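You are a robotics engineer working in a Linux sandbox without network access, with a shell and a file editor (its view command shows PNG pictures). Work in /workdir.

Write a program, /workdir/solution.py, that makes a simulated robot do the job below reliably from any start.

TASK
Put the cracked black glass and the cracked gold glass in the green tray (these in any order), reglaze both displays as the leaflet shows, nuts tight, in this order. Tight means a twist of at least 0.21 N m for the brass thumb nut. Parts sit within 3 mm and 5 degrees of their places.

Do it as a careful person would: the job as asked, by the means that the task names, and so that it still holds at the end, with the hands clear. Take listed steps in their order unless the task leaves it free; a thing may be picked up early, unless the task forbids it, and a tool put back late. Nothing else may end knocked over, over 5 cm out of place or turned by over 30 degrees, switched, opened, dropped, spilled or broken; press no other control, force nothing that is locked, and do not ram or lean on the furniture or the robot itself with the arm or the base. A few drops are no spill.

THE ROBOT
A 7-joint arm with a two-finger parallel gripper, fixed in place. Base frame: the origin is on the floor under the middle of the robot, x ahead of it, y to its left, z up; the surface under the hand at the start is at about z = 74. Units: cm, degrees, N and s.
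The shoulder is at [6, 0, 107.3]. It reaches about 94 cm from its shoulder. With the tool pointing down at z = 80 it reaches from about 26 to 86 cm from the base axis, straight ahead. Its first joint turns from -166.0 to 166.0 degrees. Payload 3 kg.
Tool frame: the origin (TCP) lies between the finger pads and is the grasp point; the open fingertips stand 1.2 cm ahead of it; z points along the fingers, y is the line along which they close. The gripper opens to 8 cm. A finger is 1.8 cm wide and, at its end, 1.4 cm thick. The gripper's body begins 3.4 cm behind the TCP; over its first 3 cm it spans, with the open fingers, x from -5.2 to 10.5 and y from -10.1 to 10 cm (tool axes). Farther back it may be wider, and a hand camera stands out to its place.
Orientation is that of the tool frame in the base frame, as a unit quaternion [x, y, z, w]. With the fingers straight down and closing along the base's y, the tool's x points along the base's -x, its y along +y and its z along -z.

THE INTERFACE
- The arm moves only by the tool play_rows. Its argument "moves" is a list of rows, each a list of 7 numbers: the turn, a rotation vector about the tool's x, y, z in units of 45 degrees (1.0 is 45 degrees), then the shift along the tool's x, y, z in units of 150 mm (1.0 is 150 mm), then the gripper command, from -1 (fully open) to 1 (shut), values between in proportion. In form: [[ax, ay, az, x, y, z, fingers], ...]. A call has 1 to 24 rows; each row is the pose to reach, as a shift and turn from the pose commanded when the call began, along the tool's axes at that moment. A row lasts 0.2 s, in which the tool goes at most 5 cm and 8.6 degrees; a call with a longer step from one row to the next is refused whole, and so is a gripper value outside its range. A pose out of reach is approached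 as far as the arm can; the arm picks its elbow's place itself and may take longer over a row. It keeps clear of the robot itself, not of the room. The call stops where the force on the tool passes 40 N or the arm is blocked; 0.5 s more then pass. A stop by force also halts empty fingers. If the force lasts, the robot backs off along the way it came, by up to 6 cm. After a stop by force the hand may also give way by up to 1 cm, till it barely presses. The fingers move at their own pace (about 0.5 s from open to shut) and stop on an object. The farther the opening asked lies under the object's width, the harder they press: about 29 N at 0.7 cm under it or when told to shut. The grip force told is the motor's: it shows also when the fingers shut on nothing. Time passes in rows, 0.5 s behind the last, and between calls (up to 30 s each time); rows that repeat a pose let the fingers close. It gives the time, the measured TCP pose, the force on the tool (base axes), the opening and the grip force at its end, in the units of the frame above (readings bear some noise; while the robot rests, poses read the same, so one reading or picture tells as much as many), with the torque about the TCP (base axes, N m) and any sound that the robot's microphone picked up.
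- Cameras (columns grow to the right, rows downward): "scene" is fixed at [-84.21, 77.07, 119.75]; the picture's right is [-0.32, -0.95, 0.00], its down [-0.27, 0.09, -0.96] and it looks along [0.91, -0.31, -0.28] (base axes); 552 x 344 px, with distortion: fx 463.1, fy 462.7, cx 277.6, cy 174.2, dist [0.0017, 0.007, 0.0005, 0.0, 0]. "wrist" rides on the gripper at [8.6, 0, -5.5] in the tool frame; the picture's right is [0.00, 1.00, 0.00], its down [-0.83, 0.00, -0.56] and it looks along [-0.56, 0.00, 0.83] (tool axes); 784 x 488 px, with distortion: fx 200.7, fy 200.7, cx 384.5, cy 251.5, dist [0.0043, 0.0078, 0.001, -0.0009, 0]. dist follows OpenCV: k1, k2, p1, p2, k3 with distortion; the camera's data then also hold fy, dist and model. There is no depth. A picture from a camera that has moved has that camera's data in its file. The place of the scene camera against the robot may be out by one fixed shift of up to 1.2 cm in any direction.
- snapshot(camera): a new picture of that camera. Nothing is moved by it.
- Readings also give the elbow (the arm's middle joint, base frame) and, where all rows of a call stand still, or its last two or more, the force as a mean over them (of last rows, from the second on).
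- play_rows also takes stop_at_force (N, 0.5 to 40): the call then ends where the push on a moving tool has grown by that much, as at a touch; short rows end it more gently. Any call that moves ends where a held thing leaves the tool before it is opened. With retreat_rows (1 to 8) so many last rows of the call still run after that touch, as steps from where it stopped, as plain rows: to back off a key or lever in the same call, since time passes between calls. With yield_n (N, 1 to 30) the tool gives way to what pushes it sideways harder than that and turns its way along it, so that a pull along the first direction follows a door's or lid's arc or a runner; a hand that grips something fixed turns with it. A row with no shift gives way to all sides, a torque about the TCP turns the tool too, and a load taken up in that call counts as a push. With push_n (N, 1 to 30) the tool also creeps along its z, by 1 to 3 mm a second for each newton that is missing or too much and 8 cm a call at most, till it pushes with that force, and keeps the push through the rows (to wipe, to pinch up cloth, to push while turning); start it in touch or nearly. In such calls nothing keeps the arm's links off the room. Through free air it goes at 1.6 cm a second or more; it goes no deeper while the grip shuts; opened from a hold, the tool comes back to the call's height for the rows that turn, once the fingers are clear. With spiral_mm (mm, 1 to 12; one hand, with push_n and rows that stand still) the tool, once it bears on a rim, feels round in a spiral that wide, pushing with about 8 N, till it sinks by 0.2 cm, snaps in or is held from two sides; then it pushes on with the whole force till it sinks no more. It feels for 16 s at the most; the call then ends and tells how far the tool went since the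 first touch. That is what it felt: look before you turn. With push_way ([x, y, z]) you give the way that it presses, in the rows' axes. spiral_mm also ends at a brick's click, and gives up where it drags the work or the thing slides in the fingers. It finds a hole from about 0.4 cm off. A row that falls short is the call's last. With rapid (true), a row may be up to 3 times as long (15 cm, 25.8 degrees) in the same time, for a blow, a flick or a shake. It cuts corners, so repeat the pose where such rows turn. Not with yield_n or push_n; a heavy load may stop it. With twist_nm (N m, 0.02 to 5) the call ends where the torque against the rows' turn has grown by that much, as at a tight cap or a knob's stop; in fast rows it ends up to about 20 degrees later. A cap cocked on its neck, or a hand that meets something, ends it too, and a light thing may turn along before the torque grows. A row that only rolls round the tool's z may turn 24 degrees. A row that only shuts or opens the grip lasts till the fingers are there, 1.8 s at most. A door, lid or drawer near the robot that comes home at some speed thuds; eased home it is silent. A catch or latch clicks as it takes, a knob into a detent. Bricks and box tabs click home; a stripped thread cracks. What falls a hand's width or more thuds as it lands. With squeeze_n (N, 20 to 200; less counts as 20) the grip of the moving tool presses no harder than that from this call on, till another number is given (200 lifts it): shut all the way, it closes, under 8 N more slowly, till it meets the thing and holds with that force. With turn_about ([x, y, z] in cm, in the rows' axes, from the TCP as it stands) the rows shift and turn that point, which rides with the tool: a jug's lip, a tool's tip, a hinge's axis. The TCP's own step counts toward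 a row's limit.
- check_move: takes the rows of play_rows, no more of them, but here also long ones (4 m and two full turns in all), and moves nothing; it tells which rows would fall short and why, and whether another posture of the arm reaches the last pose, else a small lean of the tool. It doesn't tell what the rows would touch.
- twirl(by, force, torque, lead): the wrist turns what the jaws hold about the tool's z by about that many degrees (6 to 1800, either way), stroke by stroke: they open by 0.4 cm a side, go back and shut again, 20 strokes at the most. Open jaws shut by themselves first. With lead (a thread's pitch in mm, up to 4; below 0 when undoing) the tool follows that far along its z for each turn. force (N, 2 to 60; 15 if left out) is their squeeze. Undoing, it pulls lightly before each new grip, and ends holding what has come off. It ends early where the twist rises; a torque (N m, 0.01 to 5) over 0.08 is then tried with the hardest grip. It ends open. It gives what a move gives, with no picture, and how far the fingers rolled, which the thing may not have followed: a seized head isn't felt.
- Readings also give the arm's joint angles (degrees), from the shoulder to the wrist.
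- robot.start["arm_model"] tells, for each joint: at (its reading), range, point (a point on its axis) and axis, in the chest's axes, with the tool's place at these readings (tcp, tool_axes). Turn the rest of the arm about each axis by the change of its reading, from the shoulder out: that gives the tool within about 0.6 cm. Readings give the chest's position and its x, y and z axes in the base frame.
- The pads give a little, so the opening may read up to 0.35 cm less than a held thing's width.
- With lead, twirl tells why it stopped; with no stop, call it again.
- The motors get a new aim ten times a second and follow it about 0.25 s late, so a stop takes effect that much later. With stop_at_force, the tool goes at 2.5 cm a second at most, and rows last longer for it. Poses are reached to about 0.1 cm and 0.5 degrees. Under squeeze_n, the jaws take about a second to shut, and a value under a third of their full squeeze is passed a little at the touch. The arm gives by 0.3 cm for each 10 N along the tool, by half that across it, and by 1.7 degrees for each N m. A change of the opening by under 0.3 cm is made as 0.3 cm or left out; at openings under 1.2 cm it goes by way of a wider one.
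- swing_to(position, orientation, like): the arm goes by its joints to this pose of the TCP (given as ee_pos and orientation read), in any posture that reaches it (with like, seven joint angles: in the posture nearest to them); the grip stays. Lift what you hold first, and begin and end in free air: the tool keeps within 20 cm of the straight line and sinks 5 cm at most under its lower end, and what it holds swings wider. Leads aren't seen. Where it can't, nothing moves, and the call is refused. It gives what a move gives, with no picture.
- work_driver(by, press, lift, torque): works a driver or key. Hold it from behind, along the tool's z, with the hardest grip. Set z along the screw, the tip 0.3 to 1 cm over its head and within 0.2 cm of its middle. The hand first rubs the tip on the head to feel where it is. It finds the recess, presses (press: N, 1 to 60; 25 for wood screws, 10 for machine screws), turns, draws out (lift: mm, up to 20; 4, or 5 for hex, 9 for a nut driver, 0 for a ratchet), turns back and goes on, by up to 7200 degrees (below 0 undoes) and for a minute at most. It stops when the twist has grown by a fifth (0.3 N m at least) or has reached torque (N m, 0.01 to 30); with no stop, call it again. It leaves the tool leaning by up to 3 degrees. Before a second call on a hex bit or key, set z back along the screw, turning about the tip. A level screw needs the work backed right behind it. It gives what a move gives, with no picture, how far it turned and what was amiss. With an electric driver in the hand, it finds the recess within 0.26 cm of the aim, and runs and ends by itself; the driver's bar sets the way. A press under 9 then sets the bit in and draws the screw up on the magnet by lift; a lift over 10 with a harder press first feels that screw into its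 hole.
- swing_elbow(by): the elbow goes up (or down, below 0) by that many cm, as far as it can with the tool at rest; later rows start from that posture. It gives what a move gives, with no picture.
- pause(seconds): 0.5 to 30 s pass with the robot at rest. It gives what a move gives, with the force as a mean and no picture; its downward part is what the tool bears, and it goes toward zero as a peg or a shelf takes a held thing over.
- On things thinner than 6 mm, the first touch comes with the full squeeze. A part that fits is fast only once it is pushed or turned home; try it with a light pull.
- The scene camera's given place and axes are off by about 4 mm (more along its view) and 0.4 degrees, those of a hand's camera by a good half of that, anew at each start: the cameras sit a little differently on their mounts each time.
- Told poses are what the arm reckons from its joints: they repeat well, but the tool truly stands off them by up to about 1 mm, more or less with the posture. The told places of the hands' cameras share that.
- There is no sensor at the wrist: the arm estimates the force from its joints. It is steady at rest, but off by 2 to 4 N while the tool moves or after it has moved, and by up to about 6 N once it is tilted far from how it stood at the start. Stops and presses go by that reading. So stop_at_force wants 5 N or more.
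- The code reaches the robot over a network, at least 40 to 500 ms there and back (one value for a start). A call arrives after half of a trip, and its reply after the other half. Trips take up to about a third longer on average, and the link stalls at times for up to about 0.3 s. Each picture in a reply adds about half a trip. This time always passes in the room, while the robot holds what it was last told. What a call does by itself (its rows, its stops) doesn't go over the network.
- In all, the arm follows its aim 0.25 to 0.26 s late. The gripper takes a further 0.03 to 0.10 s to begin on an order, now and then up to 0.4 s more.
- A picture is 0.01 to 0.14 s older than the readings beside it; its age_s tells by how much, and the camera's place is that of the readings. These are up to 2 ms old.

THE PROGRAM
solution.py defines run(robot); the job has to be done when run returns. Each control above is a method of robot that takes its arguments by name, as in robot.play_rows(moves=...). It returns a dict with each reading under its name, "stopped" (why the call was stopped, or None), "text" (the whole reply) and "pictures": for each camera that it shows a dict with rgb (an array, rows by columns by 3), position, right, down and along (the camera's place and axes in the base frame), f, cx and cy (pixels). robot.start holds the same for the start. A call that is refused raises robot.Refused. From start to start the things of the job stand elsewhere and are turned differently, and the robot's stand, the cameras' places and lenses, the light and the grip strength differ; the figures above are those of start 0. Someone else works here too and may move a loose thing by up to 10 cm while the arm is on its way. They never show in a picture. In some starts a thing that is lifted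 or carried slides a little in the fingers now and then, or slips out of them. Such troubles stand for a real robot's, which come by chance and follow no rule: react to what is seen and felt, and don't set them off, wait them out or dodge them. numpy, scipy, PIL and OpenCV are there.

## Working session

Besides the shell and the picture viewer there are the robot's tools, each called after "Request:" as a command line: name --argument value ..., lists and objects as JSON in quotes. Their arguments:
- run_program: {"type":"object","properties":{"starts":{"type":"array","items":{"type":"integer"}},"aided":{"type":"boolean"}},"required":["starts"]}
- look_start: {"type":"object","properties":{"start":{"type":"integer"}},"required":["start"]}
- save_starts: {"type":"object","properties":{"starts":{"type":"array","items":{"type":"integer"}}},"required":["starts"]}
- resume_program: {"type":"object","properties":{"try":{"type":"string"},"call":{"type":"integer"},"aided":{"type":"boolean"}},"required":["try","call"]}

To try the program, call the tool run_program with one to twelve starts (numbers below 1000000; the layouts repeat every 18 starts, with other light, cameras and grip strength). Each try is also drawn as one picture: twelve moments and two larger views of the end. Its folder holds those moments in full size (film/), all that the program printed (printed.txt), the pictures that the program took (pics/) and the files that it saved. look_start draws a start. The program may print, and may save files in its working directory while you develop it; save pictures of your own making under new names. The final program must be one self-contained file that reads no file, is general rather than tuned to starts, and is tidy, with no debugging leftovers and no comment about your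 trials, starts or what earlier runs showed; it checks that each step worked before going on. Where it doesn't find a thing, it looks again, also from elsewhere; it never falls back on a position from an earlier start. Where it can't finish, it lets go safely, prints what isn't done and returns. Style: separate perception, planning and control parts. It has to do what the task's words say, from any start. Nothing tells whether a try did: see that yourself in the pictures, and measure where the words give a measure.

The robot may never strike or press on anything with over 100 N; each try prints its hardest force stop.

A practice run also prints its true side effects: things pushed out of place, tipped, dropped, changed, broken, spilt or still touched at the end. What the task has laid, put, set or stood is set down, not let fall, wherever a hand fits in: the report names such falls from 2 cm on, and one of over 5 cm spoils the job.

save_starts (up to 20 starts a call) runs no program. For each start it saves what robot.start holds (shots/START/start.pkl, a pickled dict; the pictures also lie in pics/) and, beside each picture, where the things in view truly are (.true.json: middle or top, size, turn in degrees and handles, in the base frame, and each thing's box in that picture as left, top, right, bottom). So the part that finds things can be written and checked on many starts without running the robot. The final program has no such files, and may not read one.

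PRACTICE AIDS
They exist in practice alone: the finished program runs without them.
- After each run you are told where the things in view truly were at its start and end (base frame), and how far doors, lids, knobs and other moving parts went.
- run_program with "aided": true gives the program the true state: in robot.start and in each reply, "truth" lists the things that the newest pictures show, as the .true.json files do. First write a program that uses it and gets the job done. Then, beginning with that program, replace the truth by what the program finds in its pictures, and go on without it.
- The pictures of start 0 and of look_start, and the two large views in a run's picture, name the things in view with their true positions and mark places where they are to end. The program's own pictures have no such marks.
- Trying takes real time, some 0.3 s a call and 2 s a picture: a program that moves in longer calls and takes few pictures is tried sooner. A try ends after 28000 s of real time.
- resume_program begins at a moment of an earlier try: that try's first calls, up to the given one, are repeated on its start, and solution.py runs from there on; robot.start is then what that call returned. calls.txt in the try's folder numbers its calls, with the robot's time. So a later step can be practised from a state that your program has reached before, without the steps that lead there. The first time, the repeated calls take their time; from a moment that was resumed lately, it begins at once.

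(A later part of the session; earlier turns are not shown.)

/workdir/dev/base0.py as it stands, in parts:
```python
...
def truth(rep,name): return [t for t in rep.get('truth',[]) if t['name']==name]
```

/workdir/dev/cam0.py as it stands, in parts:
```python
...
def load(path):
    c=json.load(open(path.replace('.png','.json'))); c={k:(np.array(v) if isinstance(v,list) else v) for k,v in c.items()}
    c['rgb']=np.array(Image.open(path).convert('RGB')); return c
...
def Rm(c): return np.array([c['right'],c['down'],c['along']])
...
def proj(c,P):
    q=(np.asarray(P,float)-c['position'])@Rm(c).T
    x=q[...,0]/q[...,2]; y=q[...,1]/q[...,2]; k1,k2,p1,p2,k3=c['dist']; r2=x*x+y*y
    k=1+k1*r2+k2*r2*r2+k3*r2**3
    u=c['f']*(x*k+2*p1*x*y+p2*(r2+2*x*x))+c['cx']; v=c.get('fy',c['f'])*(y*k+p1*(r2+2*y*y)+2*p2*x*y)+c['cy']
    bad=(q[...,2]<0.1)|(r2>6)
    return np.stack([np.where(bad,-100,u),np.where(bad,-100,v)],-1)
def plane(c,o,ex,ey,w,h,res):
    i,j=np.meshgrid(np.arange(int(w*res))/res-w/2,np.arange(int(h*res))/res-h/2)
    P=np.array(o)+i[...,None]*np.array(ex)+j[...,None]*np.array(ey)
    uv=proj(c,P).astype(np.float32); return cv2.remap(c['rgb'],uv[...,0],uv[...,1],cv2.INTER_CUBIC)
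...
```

View /tmp/a.png

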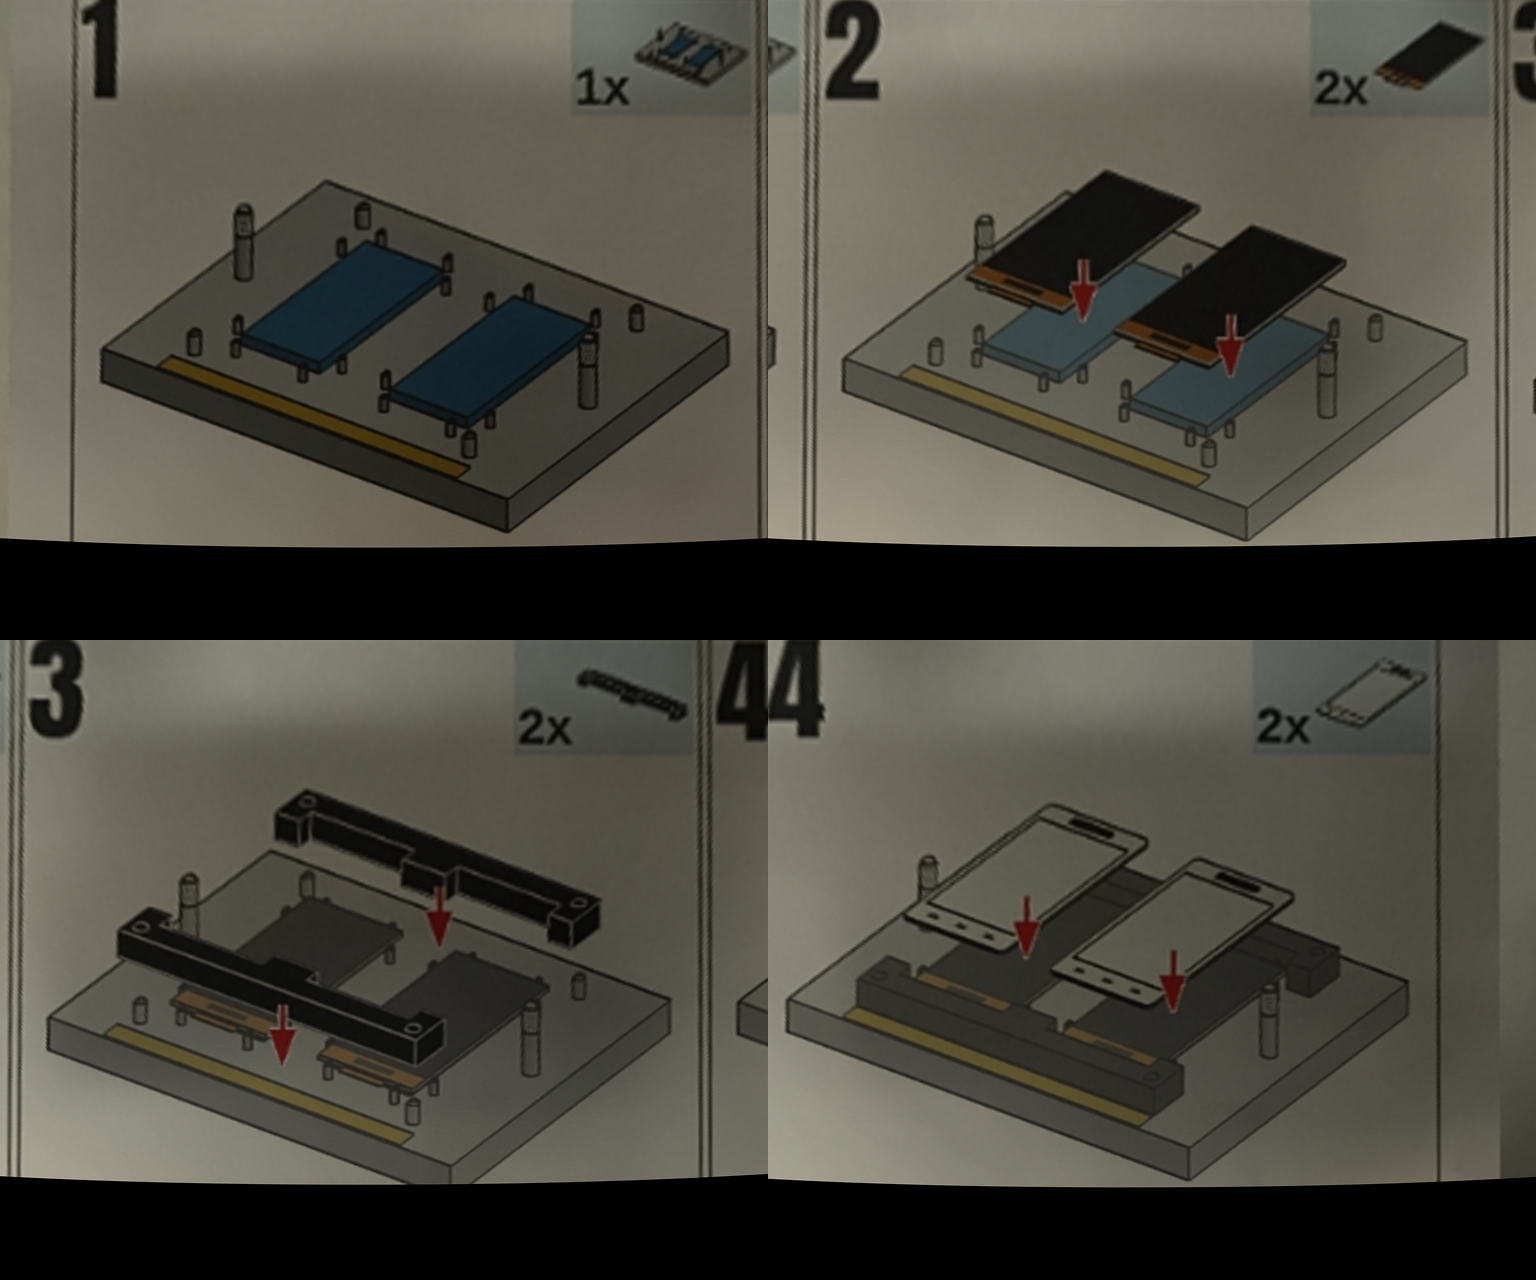

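View /tmp/b.png

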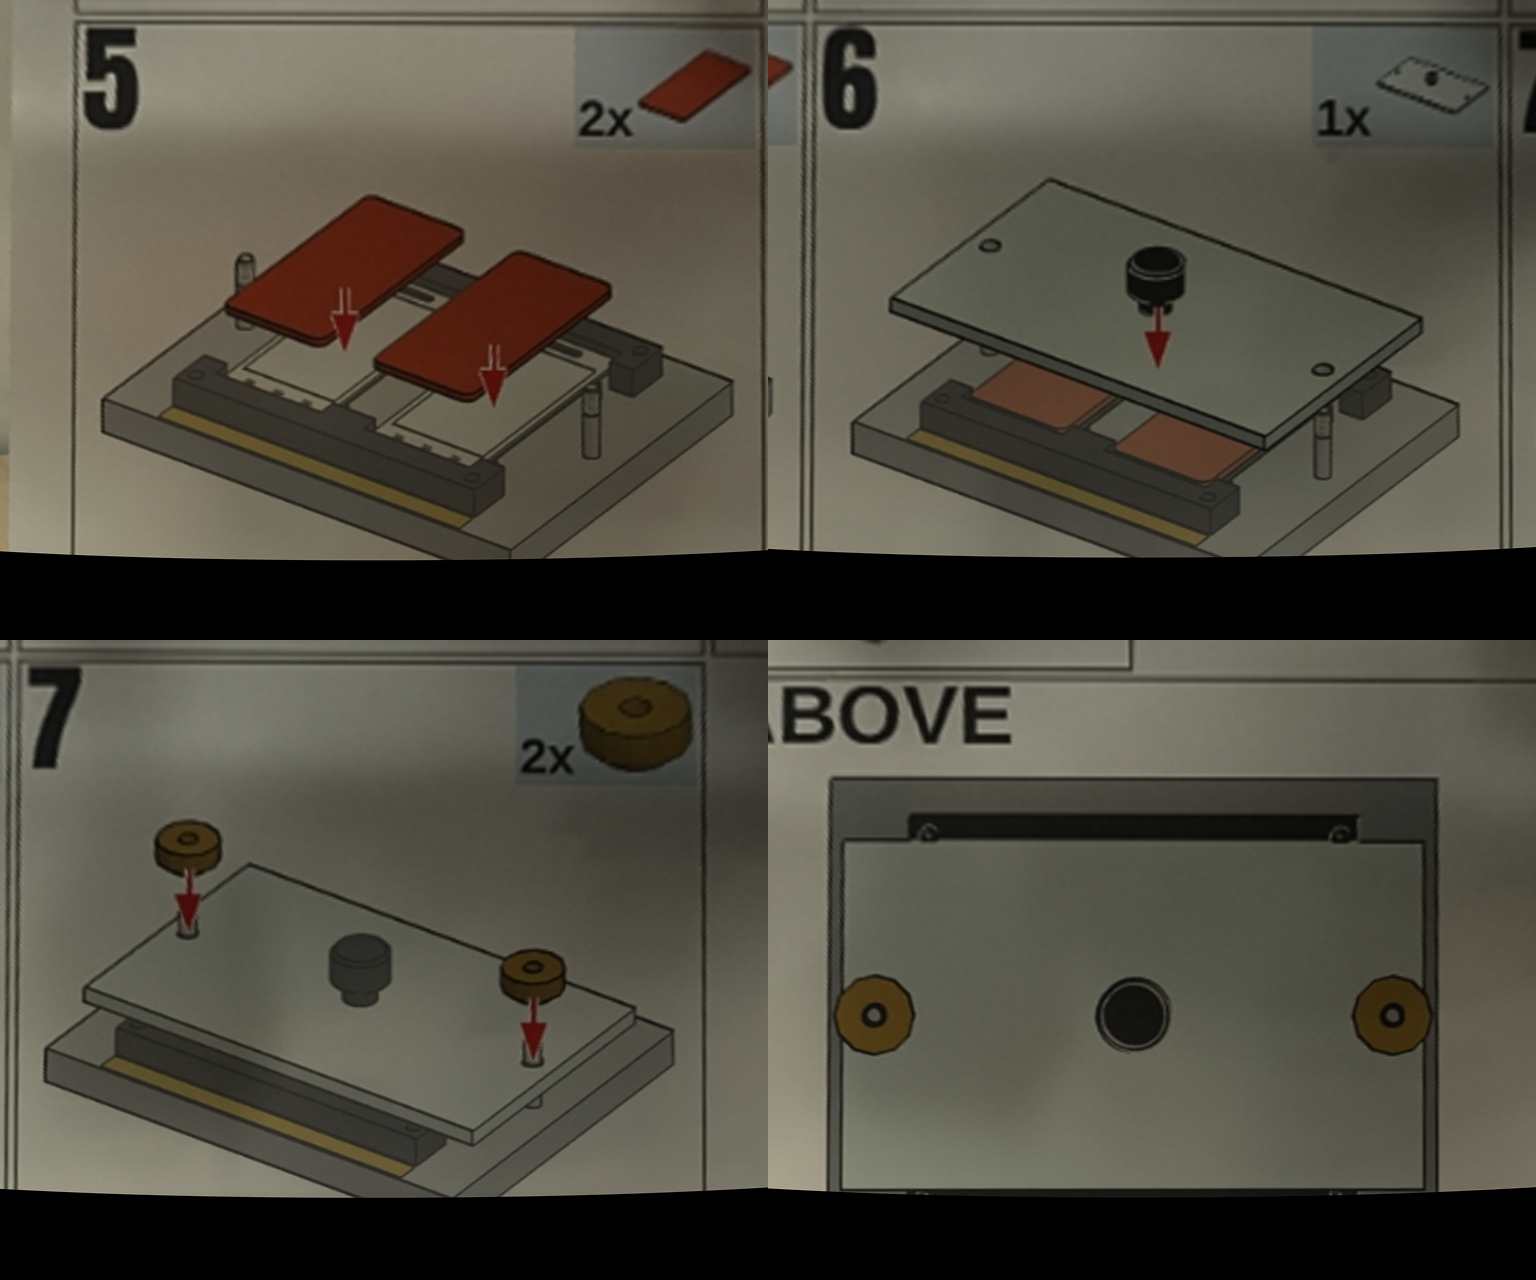

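```bash
cd /workdir/dev; cat > mont.py <<'E'
import sys,glob
from PIL import Image
def mont(fs,out,cols=2,scale=1,crop=None):
    ims=[Image.open(f).convert('RGB') for f in fs]
    if crop: ims=[i.crop(crop) for i in ims]
    if scale!=1: ims=[i.resize((int(i.width*scale),int(i.height*scale)),Image.LANCZOS) for i in ims]
    w=max(i.width for i in ims);h=max(i.height for i in ims); rows=-(-len(ims)//cols)
    M=Image.new('RGB',(w*cols,h*rows))
    for k,i in enumerate(ims): M.paste(i,((k%cols)*w,(k//cols)*h))
    M.save(out)
E
python3 -c "
from mont import *
fs=sorted(glob.glob('../runs/005_start9/pics/*wrist.png'))[10:]
mont(fs[:8],'/tmp/a.png',crop=(0,0,784,380)); mont(fs[8:16],'/tmp/b.png',crop=(0,0,784,380)); mont(fs[16:],'/tmp/c.png',crop=(0,0,784,380))
"
```

```text
(no output)
```

View /tmp/a.png

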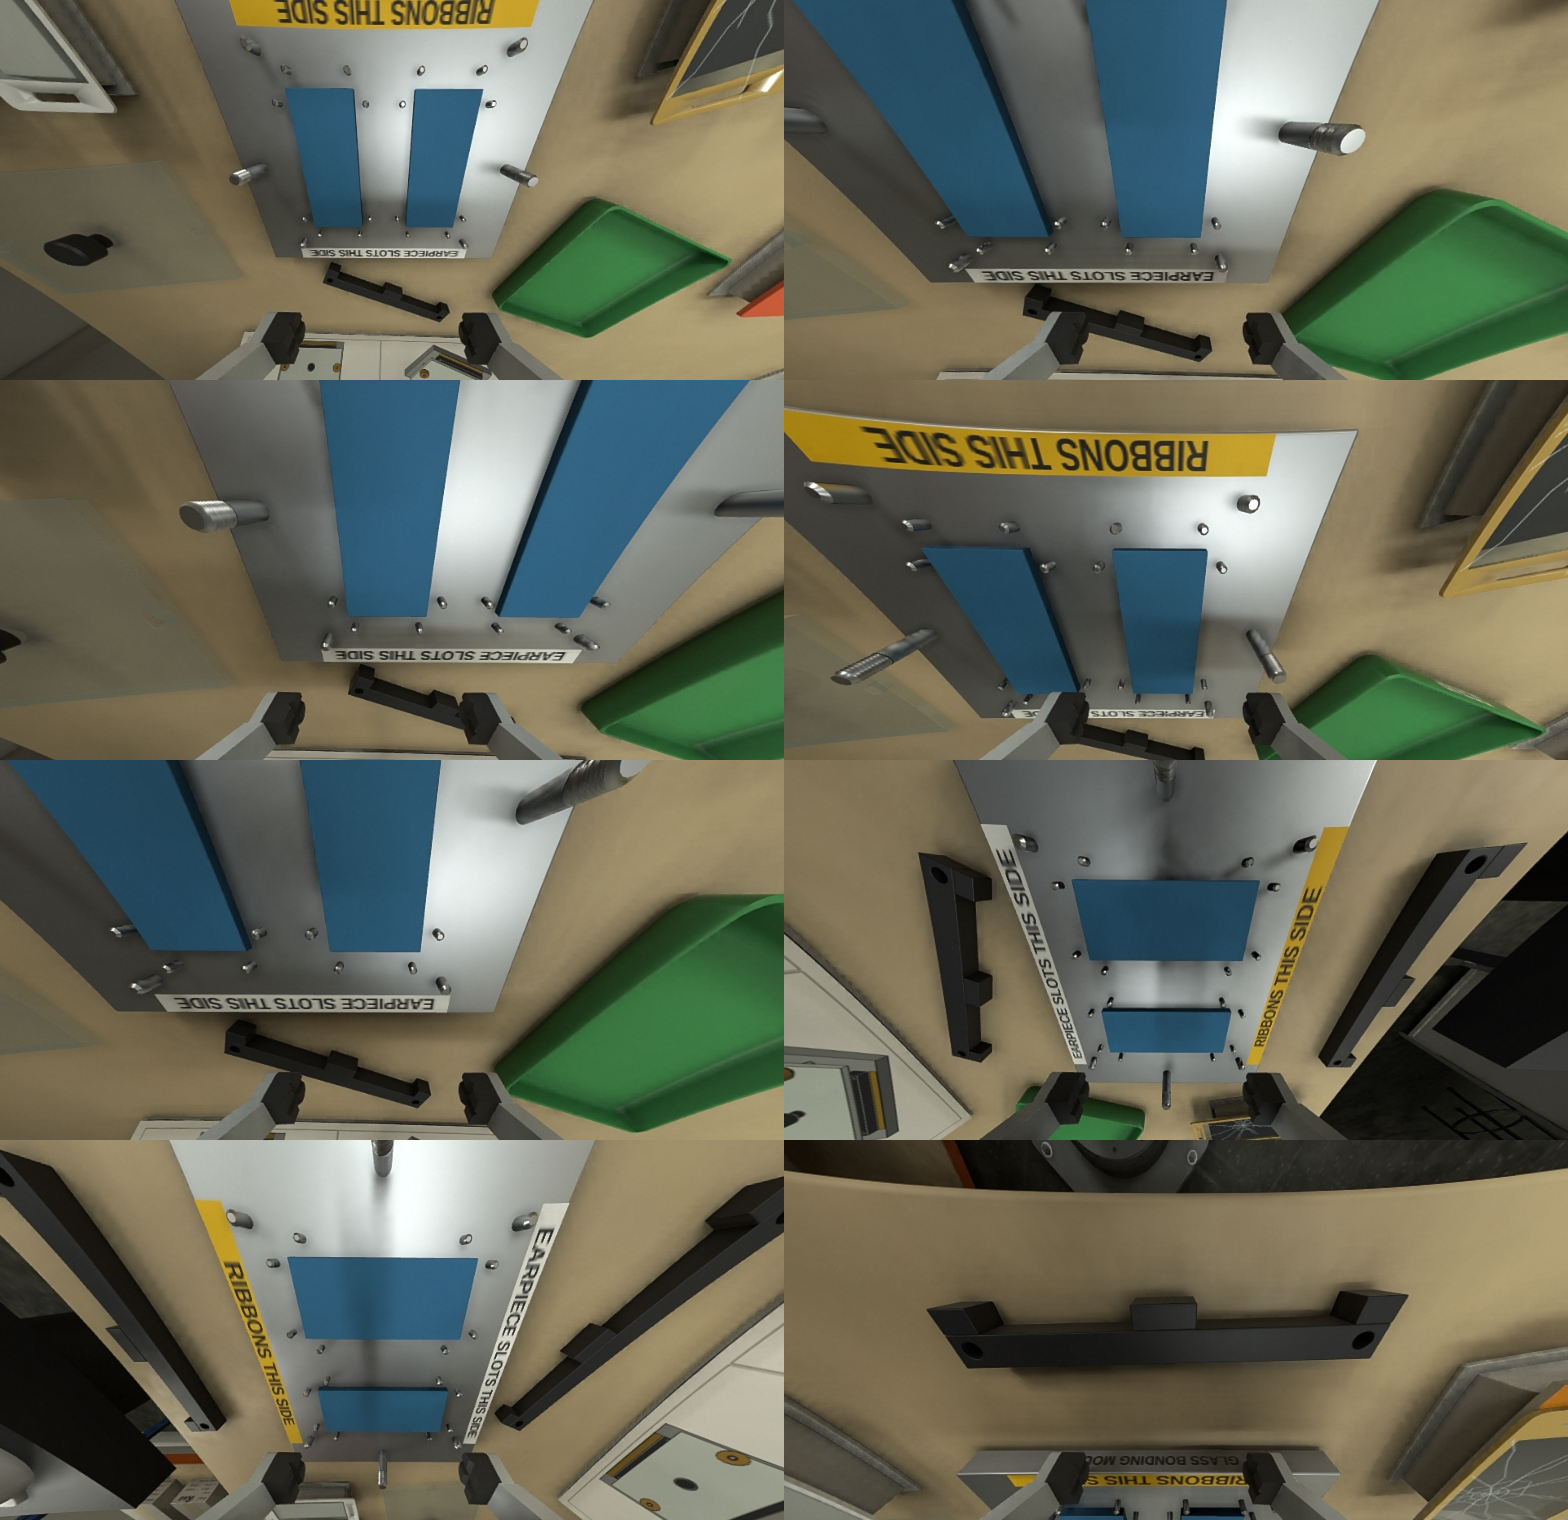

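View /tmp/b.png

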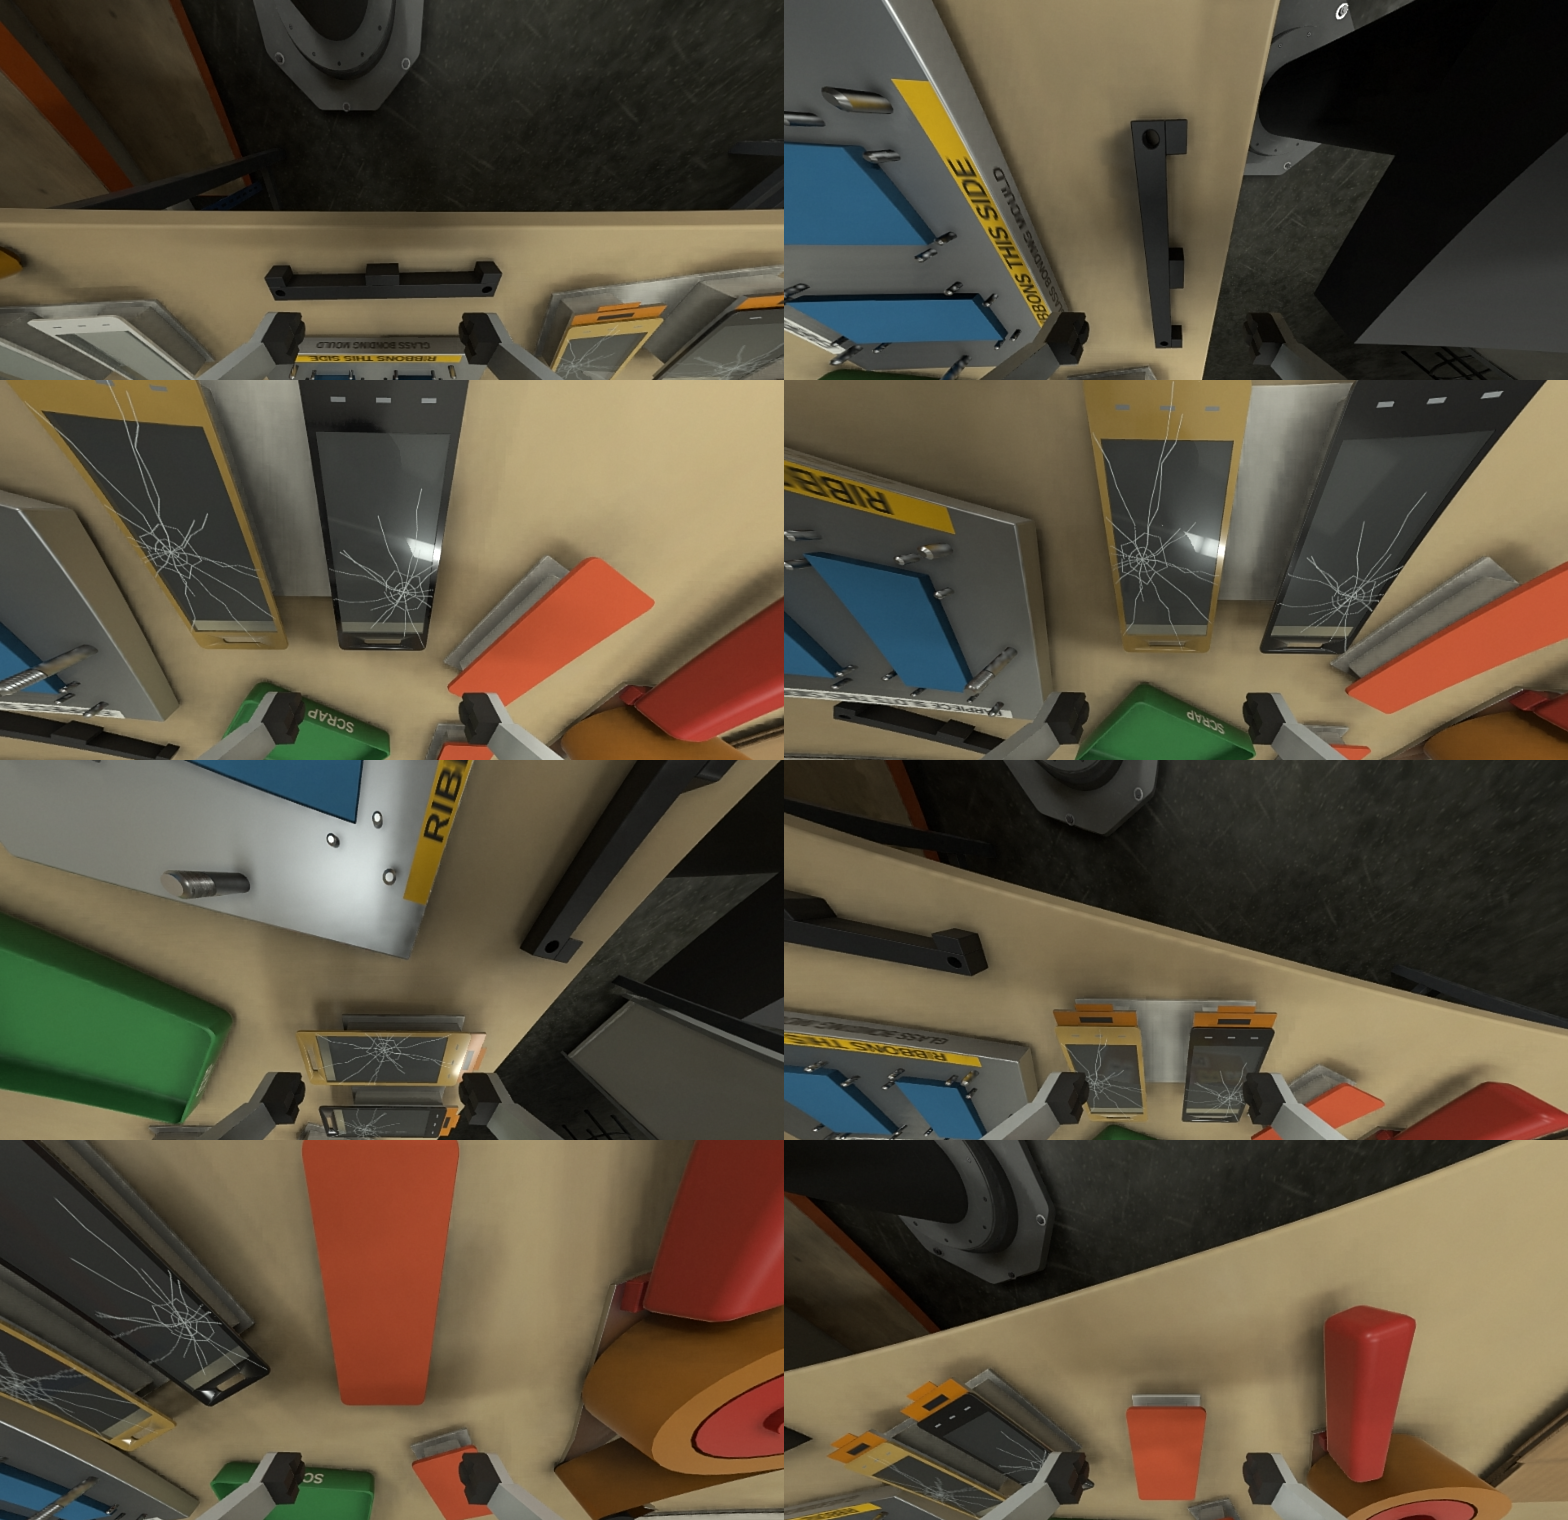

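View /tmp/c.png

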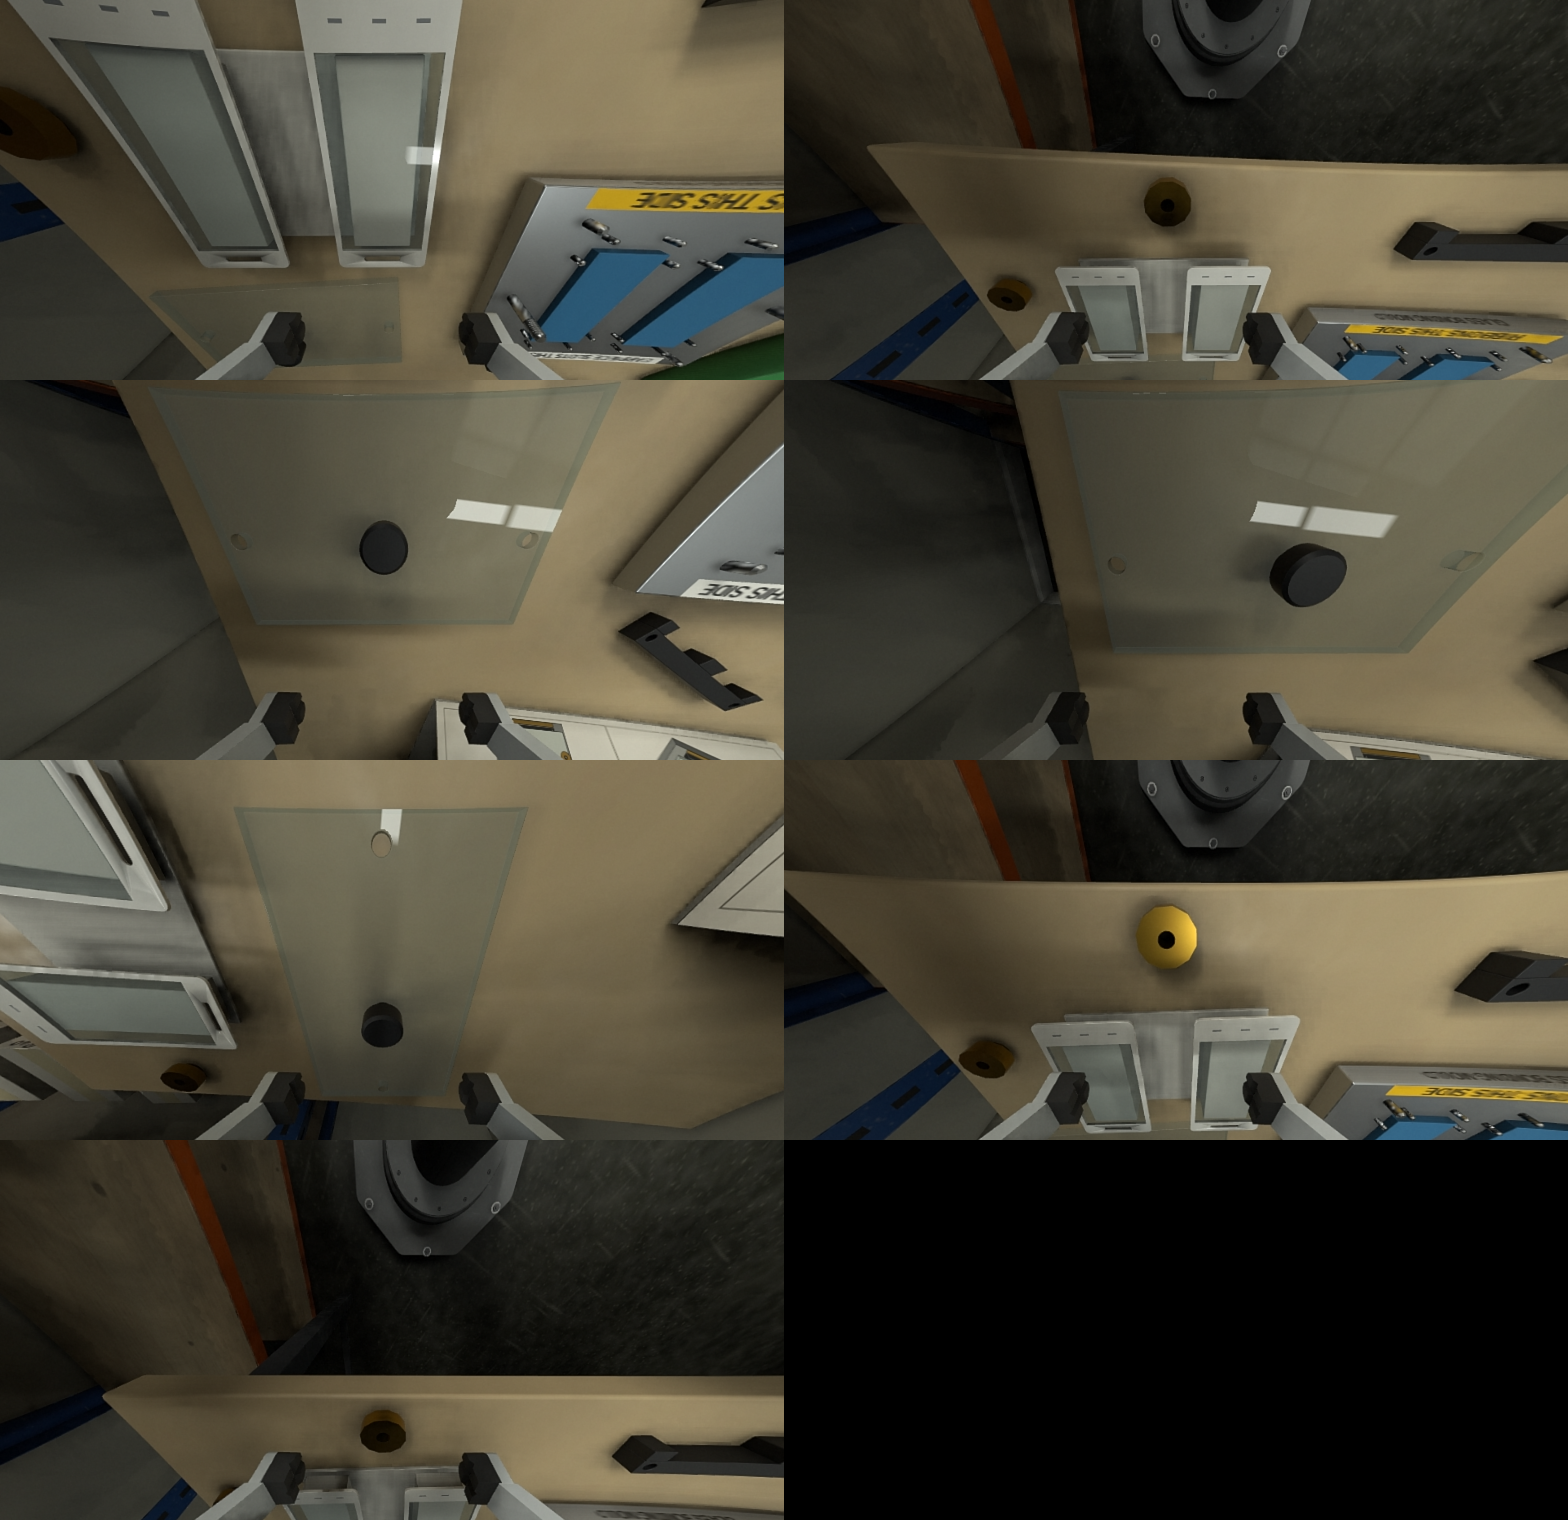

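```bash
cd /workdir
cd dev; python3 -c "
from cam0 import *
import glob
fs=sorted(glob.glob('../runs/005_start9/pics/*wrist.png'))[10:]
ims=[plane(load(fs[k]),(51.5,11.1,z),(0,-1,0),(-1,0,0),26,21,30) for k,z in ((0,75.6),(3,75.6),(5,75.6),(6,75.6))]
Image.fromarray(np.vstack([np.hstack(ims[0:2]),np.hstack(ims[2:4])])).save('/tmp/a.png')
"
```

```text
(no output)
```

View /tmp/a.png

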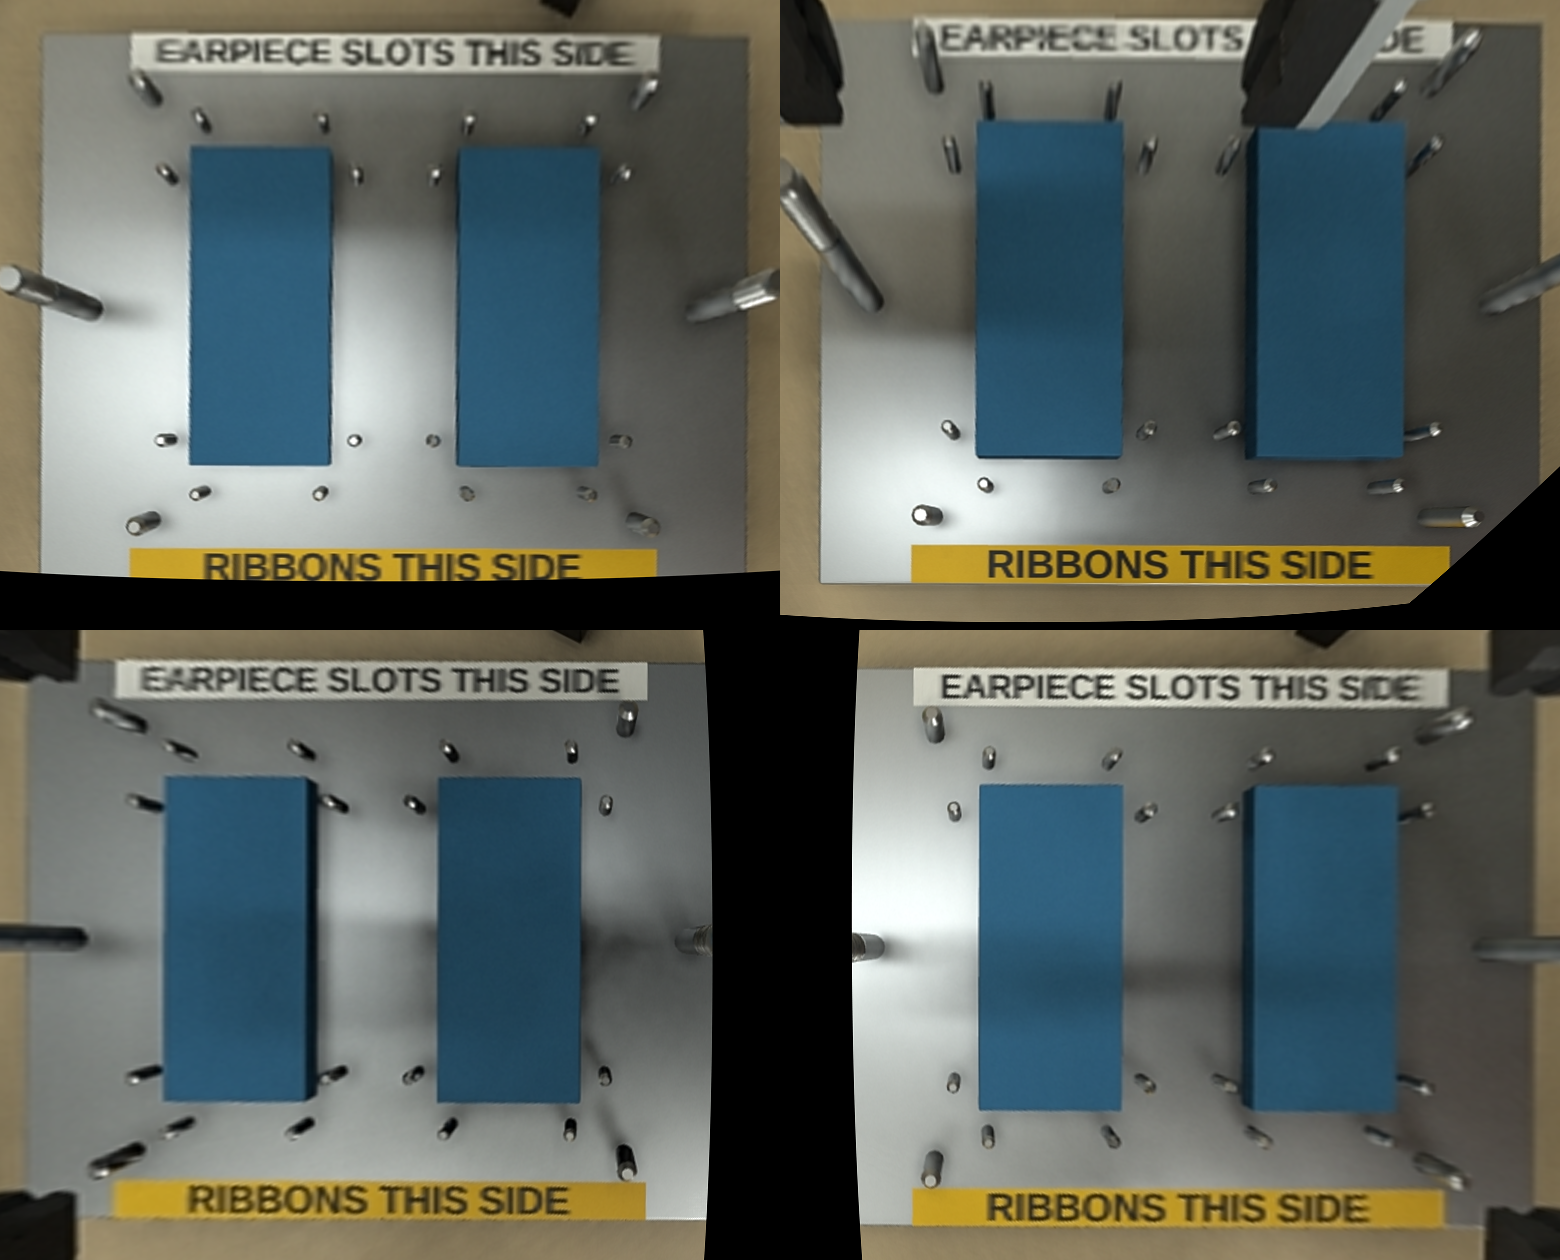

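```bash
cd /workdir/dev; cat > ba.py <<'E'
import numpy as np, cv2, json, glob
from PIL import Image
from scipy.spatial.transform import Rotation as Rot
from scipy.optimize import least_squares
import cam0
def pose(p,yaw=0.):
    T=np.eye(4); T[:3,:3]=Rot.from_euler('z',yaw,degrees=True).as_matrix(); T[:3,3]=p; return T
def twist(d):
    T=np.eye(4); T[:3,:3]=Rot.from_rotvec(np.radians(d[3:6])).as_matrix(); T[:3,3]=d[:3]; return T
def app(T,P): return P@T[:3,:3].T+T[:3,3]
def camT(c):
    T=np.eye(4); T[:3,:3]=Rot.from_matrix(cam0.Rm(c).T).as_matrix(); T[:3,3]=c['position']; return T
def withT(c,T):
    d=dict(c); d['position']=T[:3,3]; d['right'],d['down'],d['along']=T[:3,:3].T; return d
def seg(a,b,n=None,trim=.25,h=0.):
    a=np.array(a,float);b=np.array(b,float);L=np.linalg.norm(b-a);t=(b-a)/L
    s=np.linspace(trim/L,1-trim/L,n)
    return np.c_[a+s[:,None]*(b-a),np.tile(t,(n,1)),np.full(n,h)]
def rect(x0,x1,y0,y1,z,nx,ny,h=0.,trim=.3):
    return np.vstack([seg((x0,y0,z),(x1,y0,z),nx,trim,h),seg((x1,y0,z),(x1,y1,z),ny,trim,h),seg((x1,y1,z),(x0,y1,z),nx,trim,h),seg((x0,y1,z),(x0,y0,z),ny,trim,h)])
def measure(c,E,T,R,minmag=4):
    P=app(T,E[:,:3]); t=E[:,3:6]@T[:3,:3].T
    uv=cam0.proj(c,P); d=cam0.proj(c,P+.02*t)-uv; d/=np.linalg.norm(d,axis=1,keepdims=True)+1e-9; n=np.c_[d[:,1],-d[:,0]]
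    out=np.cross(t,T[:3,2]); side=((c['position']-P)*out).sum(1)>0
    sw=np.abs(((cam0.proj(c,P-E[:,6:7]*T[:3,2])-uv)*n).sum(1))
    s=np.arange(-R-2,R+2.01,.25); img=c['rgb'].astype(np.float32)
    prof=0
    for k in (-1,0,1):
        q=(uv[:,None]+k*d[:,None]+s[None,:,None]*n[:,None]).astype(np.float32); prof=prof+cv2.remap(img,q[...,0],q[...,1],cv2.INTER_CUBIC)/3
    from scipy.ndimage import gaussian_filter1d
    g=np.linalg.norm(gaussian_filter1d(prof,2.5,axis=1,order=1),axis=2)*4
    sc=g*np.exp(-.5*(s/(R*.8))**2); pk=(g>=np.roll(g,1,1))&(g>np.roll(g,-1,1))&(np.abs(s)<=R)
    k=np.argmax(sc*pk,1).clip(1,len(s)-2); i=np.arange(len(k))
    a,b,cc=g[i,k-1],g[i,k],g[i,k+1]; off=s[k]+.25*(.5*(a-cc)/(a-2*b+cc-1e-9)).clip(-1,1)
    ok=pk[i,k]&(b>minmag)&(uv[:,0]>6)&(uv[:,0]<777)&(uv[:,1]>6)&(uv[:,1]<c.get('vmax',308))&~(side&(sw>.4)&(sw<c.get('swmax',1e9)))
    return uv+off[:,None]*n,n,ok
def solve(views,x0,model,camf,free,radii=(8,5,3,2,1.5,1.5),prior=None,verbose=True):
    x=dict(x0); names=list(free)
    def unpack(v): y=dict(x); y.update(zip(names,v)); return y
    for R in radii:
        E,T=model(x); M=[measure(withT(c,camf(x,k,c)),E,T,R) for k,c in enumerate(views)]
        def res(v,split=False):
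            y=unpack(v); E,T=model(y); P=app(T,E[:,:3]); r=[]
            for k,(c,(q,n,ok)) in enumerate(zip(views,M)): r.append(((cam0.proj(withT(c,camf(y,k,c)),P[ok])-q[ok])*n[ok]).sum(1))
            if split: return r
            return np.concatenate(r+([prior(y)] if prior else []))
        sol=least_squares(res,[x[n] for n in names],loss='cauchy',f_scale=max(.25,R/6),max_nfev=15); x=unpack(sol.x)
    if verbose:
        r=res(sol.x,True); print('n',[len(a) for a in r],'mad',[round(float(np.median(np.abs(a))),2) for a in r if len(a)])
        print({n:round(float(x[n]),3) for n in names})
    return x
def draw(c,E,T,scale=2):
    im=cv2.resize(c['rgb'],None,fx=scale,fy=scale,interpolation=cv2.INTER_CUBIC)
    for u,v in cam0.proj(c,app(T,E[:,:3])): cv2.circle(im,(int(((u+.5)*scale-.5)*16),int(((v+.5)*scale-.5)*16)),16,(255,0,255),-1,cv2.LINE_AA,4)
    return im
HE=['hx','hy','hz','ha','hb','hc']
def he(x,k,c): return camT(c)@twist([x[n] for n in HE])
E
cat > m1.py <<'E'
from ba import *
fs=sorted(glob.glob('../runs/005_start9/pics/*wrist.png'))[10:]
V=[cam0.load(f) for f in fs[:7]]+[cam0.load('../runs/005_start9/pics/000_wrist.png')]
def model(x):
    E=[rect(s*x['bx']-x['bw'],s*x['bx']+x['bw'],-x['bl']+x['by'],x['bl']+x['by'],x['bz'],10,20,.5) for s in(-1,1)]
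    E+=[rect(-x['lw'],x['lw'],-x['l1'],-x['l0'],0,30,2),rect(-x['lw'],x['lw'],x['w0'],x['w1'],0,30,2),rect(-11.5,11.5,-9,9,0,30,24,1.8)]
    return np.vstack(E),pose((x['x'],x['y'],x['z']),x['yaw'])
x=dict(x=51.5,y=11.1,z=75.8,yaw=-90,bx=4.2,bw=2.2,bl=5,by=0,bz=.5,lw=8.6,l0=7.75,l1=8.95,w0=7.75,w1=8.95,**{n:0 for n in HE})
x=solve(V,x,model,he,['x','y','yaw']+HE,radii=(14,10,8,5))
x=solve(V,x,model,he,[k for k in x if k!='z'],radii=(6,4,3,2,1.5))
E,T=model(x)
for k,c in enumerate(V):
    y=dict(x,**{'d%d'%i:0 for i in range(6)})
    y=solve([c],y,model,lambda y,k,c:he(y,k,c)@twist([y['d%d'%i] for i in range(6)]),['d%d'%i for i in range(6)],radii=(2,1.5))
Image.fromarray(np.vstack([draw(withT(V[k],he(x,k,V[k])),E,T)[:680] for k in (0,5)])).save('/tmp/a.png')
json.dump(x,open('m1.json','w'))
E
python3 m1.py
```

```text
n [252, 192, 193, 177, 169, 278, 278, 286] mad [0.4, 0.57, 0.78, 0.71, 0.58, 0.64, 0.74, 0.34]
{'x': 51.551, 'y': 11.106, 'yaw': -90.055, 'hx': 0.112, 'hy': -0.215, 'hz': 0.193, 'ha': -0.083, 'hb': 0.063, 'hc': -0.093}
n [252, 191, 189, 148, 169, 275, 278, 285] mad [0.19, 0.22, 0.15, 0.23, 0.15, 0.15, 0.15, 0.21]
{'x': 51.55, 'y': 11.113, 'yaw': -90.095, 'bx': 4.203, 'bw': 2.202, 'bl': 4.998, 'by': -0.009, 'bz': 0.655, 'lw': 8.546, 'l0': 7.756, 'l1': 8.952, 'w0': 7.771, 'w1': 8.996, 'hx': 0.092, 'hy': -0.161, 'hz': 0.189, 'ha': -0.016, 'hb': 0.121, 'hc': -0.09}
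n [252] mad [0.12]
{'d0': -0.001, 'd1': 0.057, 'd2': -0.013, 'd3': 0.126, 'd4': 0.029, 'd5': 0.111}
n [192] mad [0.09]
{'d0': -0.011, 'd1': -0.005, 'd2': -0.025, 'd3': 0.048, 'd4': 0.091, 'd5': -0.004}
n [190] mad [0.1]
{'d0': 0.016, 'd1': 0.001, 'd2': 0.001, 'd3': -0.032, 'd4': -0.114, 'd5': -0.034}
n [148] mad [0.15]
{'d0': -0.01, 'd1': 0.036, 'd2': -0.029, 'd3': 0.068, 'd4': 0.112, 'd5': 0.085}
n [168] mad [0.07]
{'d0': -0.033, 'd1': 0.017, 'd2': -0.043, 'd3': 0.031, 'd4': 0.141, 'd5': 0.025}
n [275] mad [0.11]
{'d0': 0.116, 'd1': -0.015, 'd2': 0.013, 'd3': -0.025, 'd4': -0.335, 'd5': -0.225}
n [278] mad [0.11]
{'d0': -0.007, 'd1': -0.009, 'd2': 0.023, 'd3': -0.018, 'd4': 0.024, 'd5': 0.053}
n [285] mad [0.17]
{'d0': -0.123, 'd1': 0.468, 'd2': -0.041, 'd3': 0.664, 'd4': 0.22, 'd5': 0.156}
```

```bash
cd /workdir/dev; cat > m2.py <<'E'
from ba import *
x=json.load(open('m1.json'))
fs=sorted(glob.glob('../runs/005_start9/pics/*wrist.png'))[10:]
V=[cam0.load(f) for f in fs]; V=[withT(c,he(x,0,c)) for c in V]
def ortho(c,p,yaw,w,h,res,gamma=1.0):
    T=pose(p,yaw); im=cam0.plane(c,p,T[:3,0],-T[:3,1],w,h,res).copy()
    im=(255*(im/255.)**gamma).astype(np.uint8)
    for i in range(-int(w/2),int(w/2)+1):
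        u=int((i+w/2)*res); cv2.line(im,(u,0),(u,8 if i else 20),(255,0,0),1); cv2.line(im,(u,im.shape[0]-1),(u,im.shape[0]-(8 if i else 20)),(255,0,0),1)
    for j in range(-int(h/2),int(h/2)+1):
        v=int((j+h/2)*res); cv2.line(im,(0,v),(8 if j else 20,v),(255,0,0),1)
    return im
if __name__=='__main__':
    a=np.hstack([ortho(V[10],(40,39.3,76.9),-76,8,16,48,.7),ortho(V[11],(42.1,30.3,76.9),-76,8,16,48,.7),ortho(V[13],(42.1,30.3,76.7),-76,8,18,48,.7)[96:],ortho(V[16],(42.2,-9.6,76.7),-88,8,16,48)])
    b=np.hstack([ortho(V[7],(34.3,12.1,75.5),-88,20,4,48,.5),ortho(V[21],(32.2,-14.3,75.5),0,4,4,48),ortho(V[17],(32.2,-14.3,75.5),0,4,4,48,.6),ortho(V[20],(59.2-1.03*0+9.8*np.cos(np.radians(96)),-18.1+9.8*np.sin(np.radians(96)),74.6),96,4,4,48)])
    Image.fromarray(np.vstack([a,b])).save('/tmp/a.png')
E
python3 m2.py
```

```text
(no output)
```

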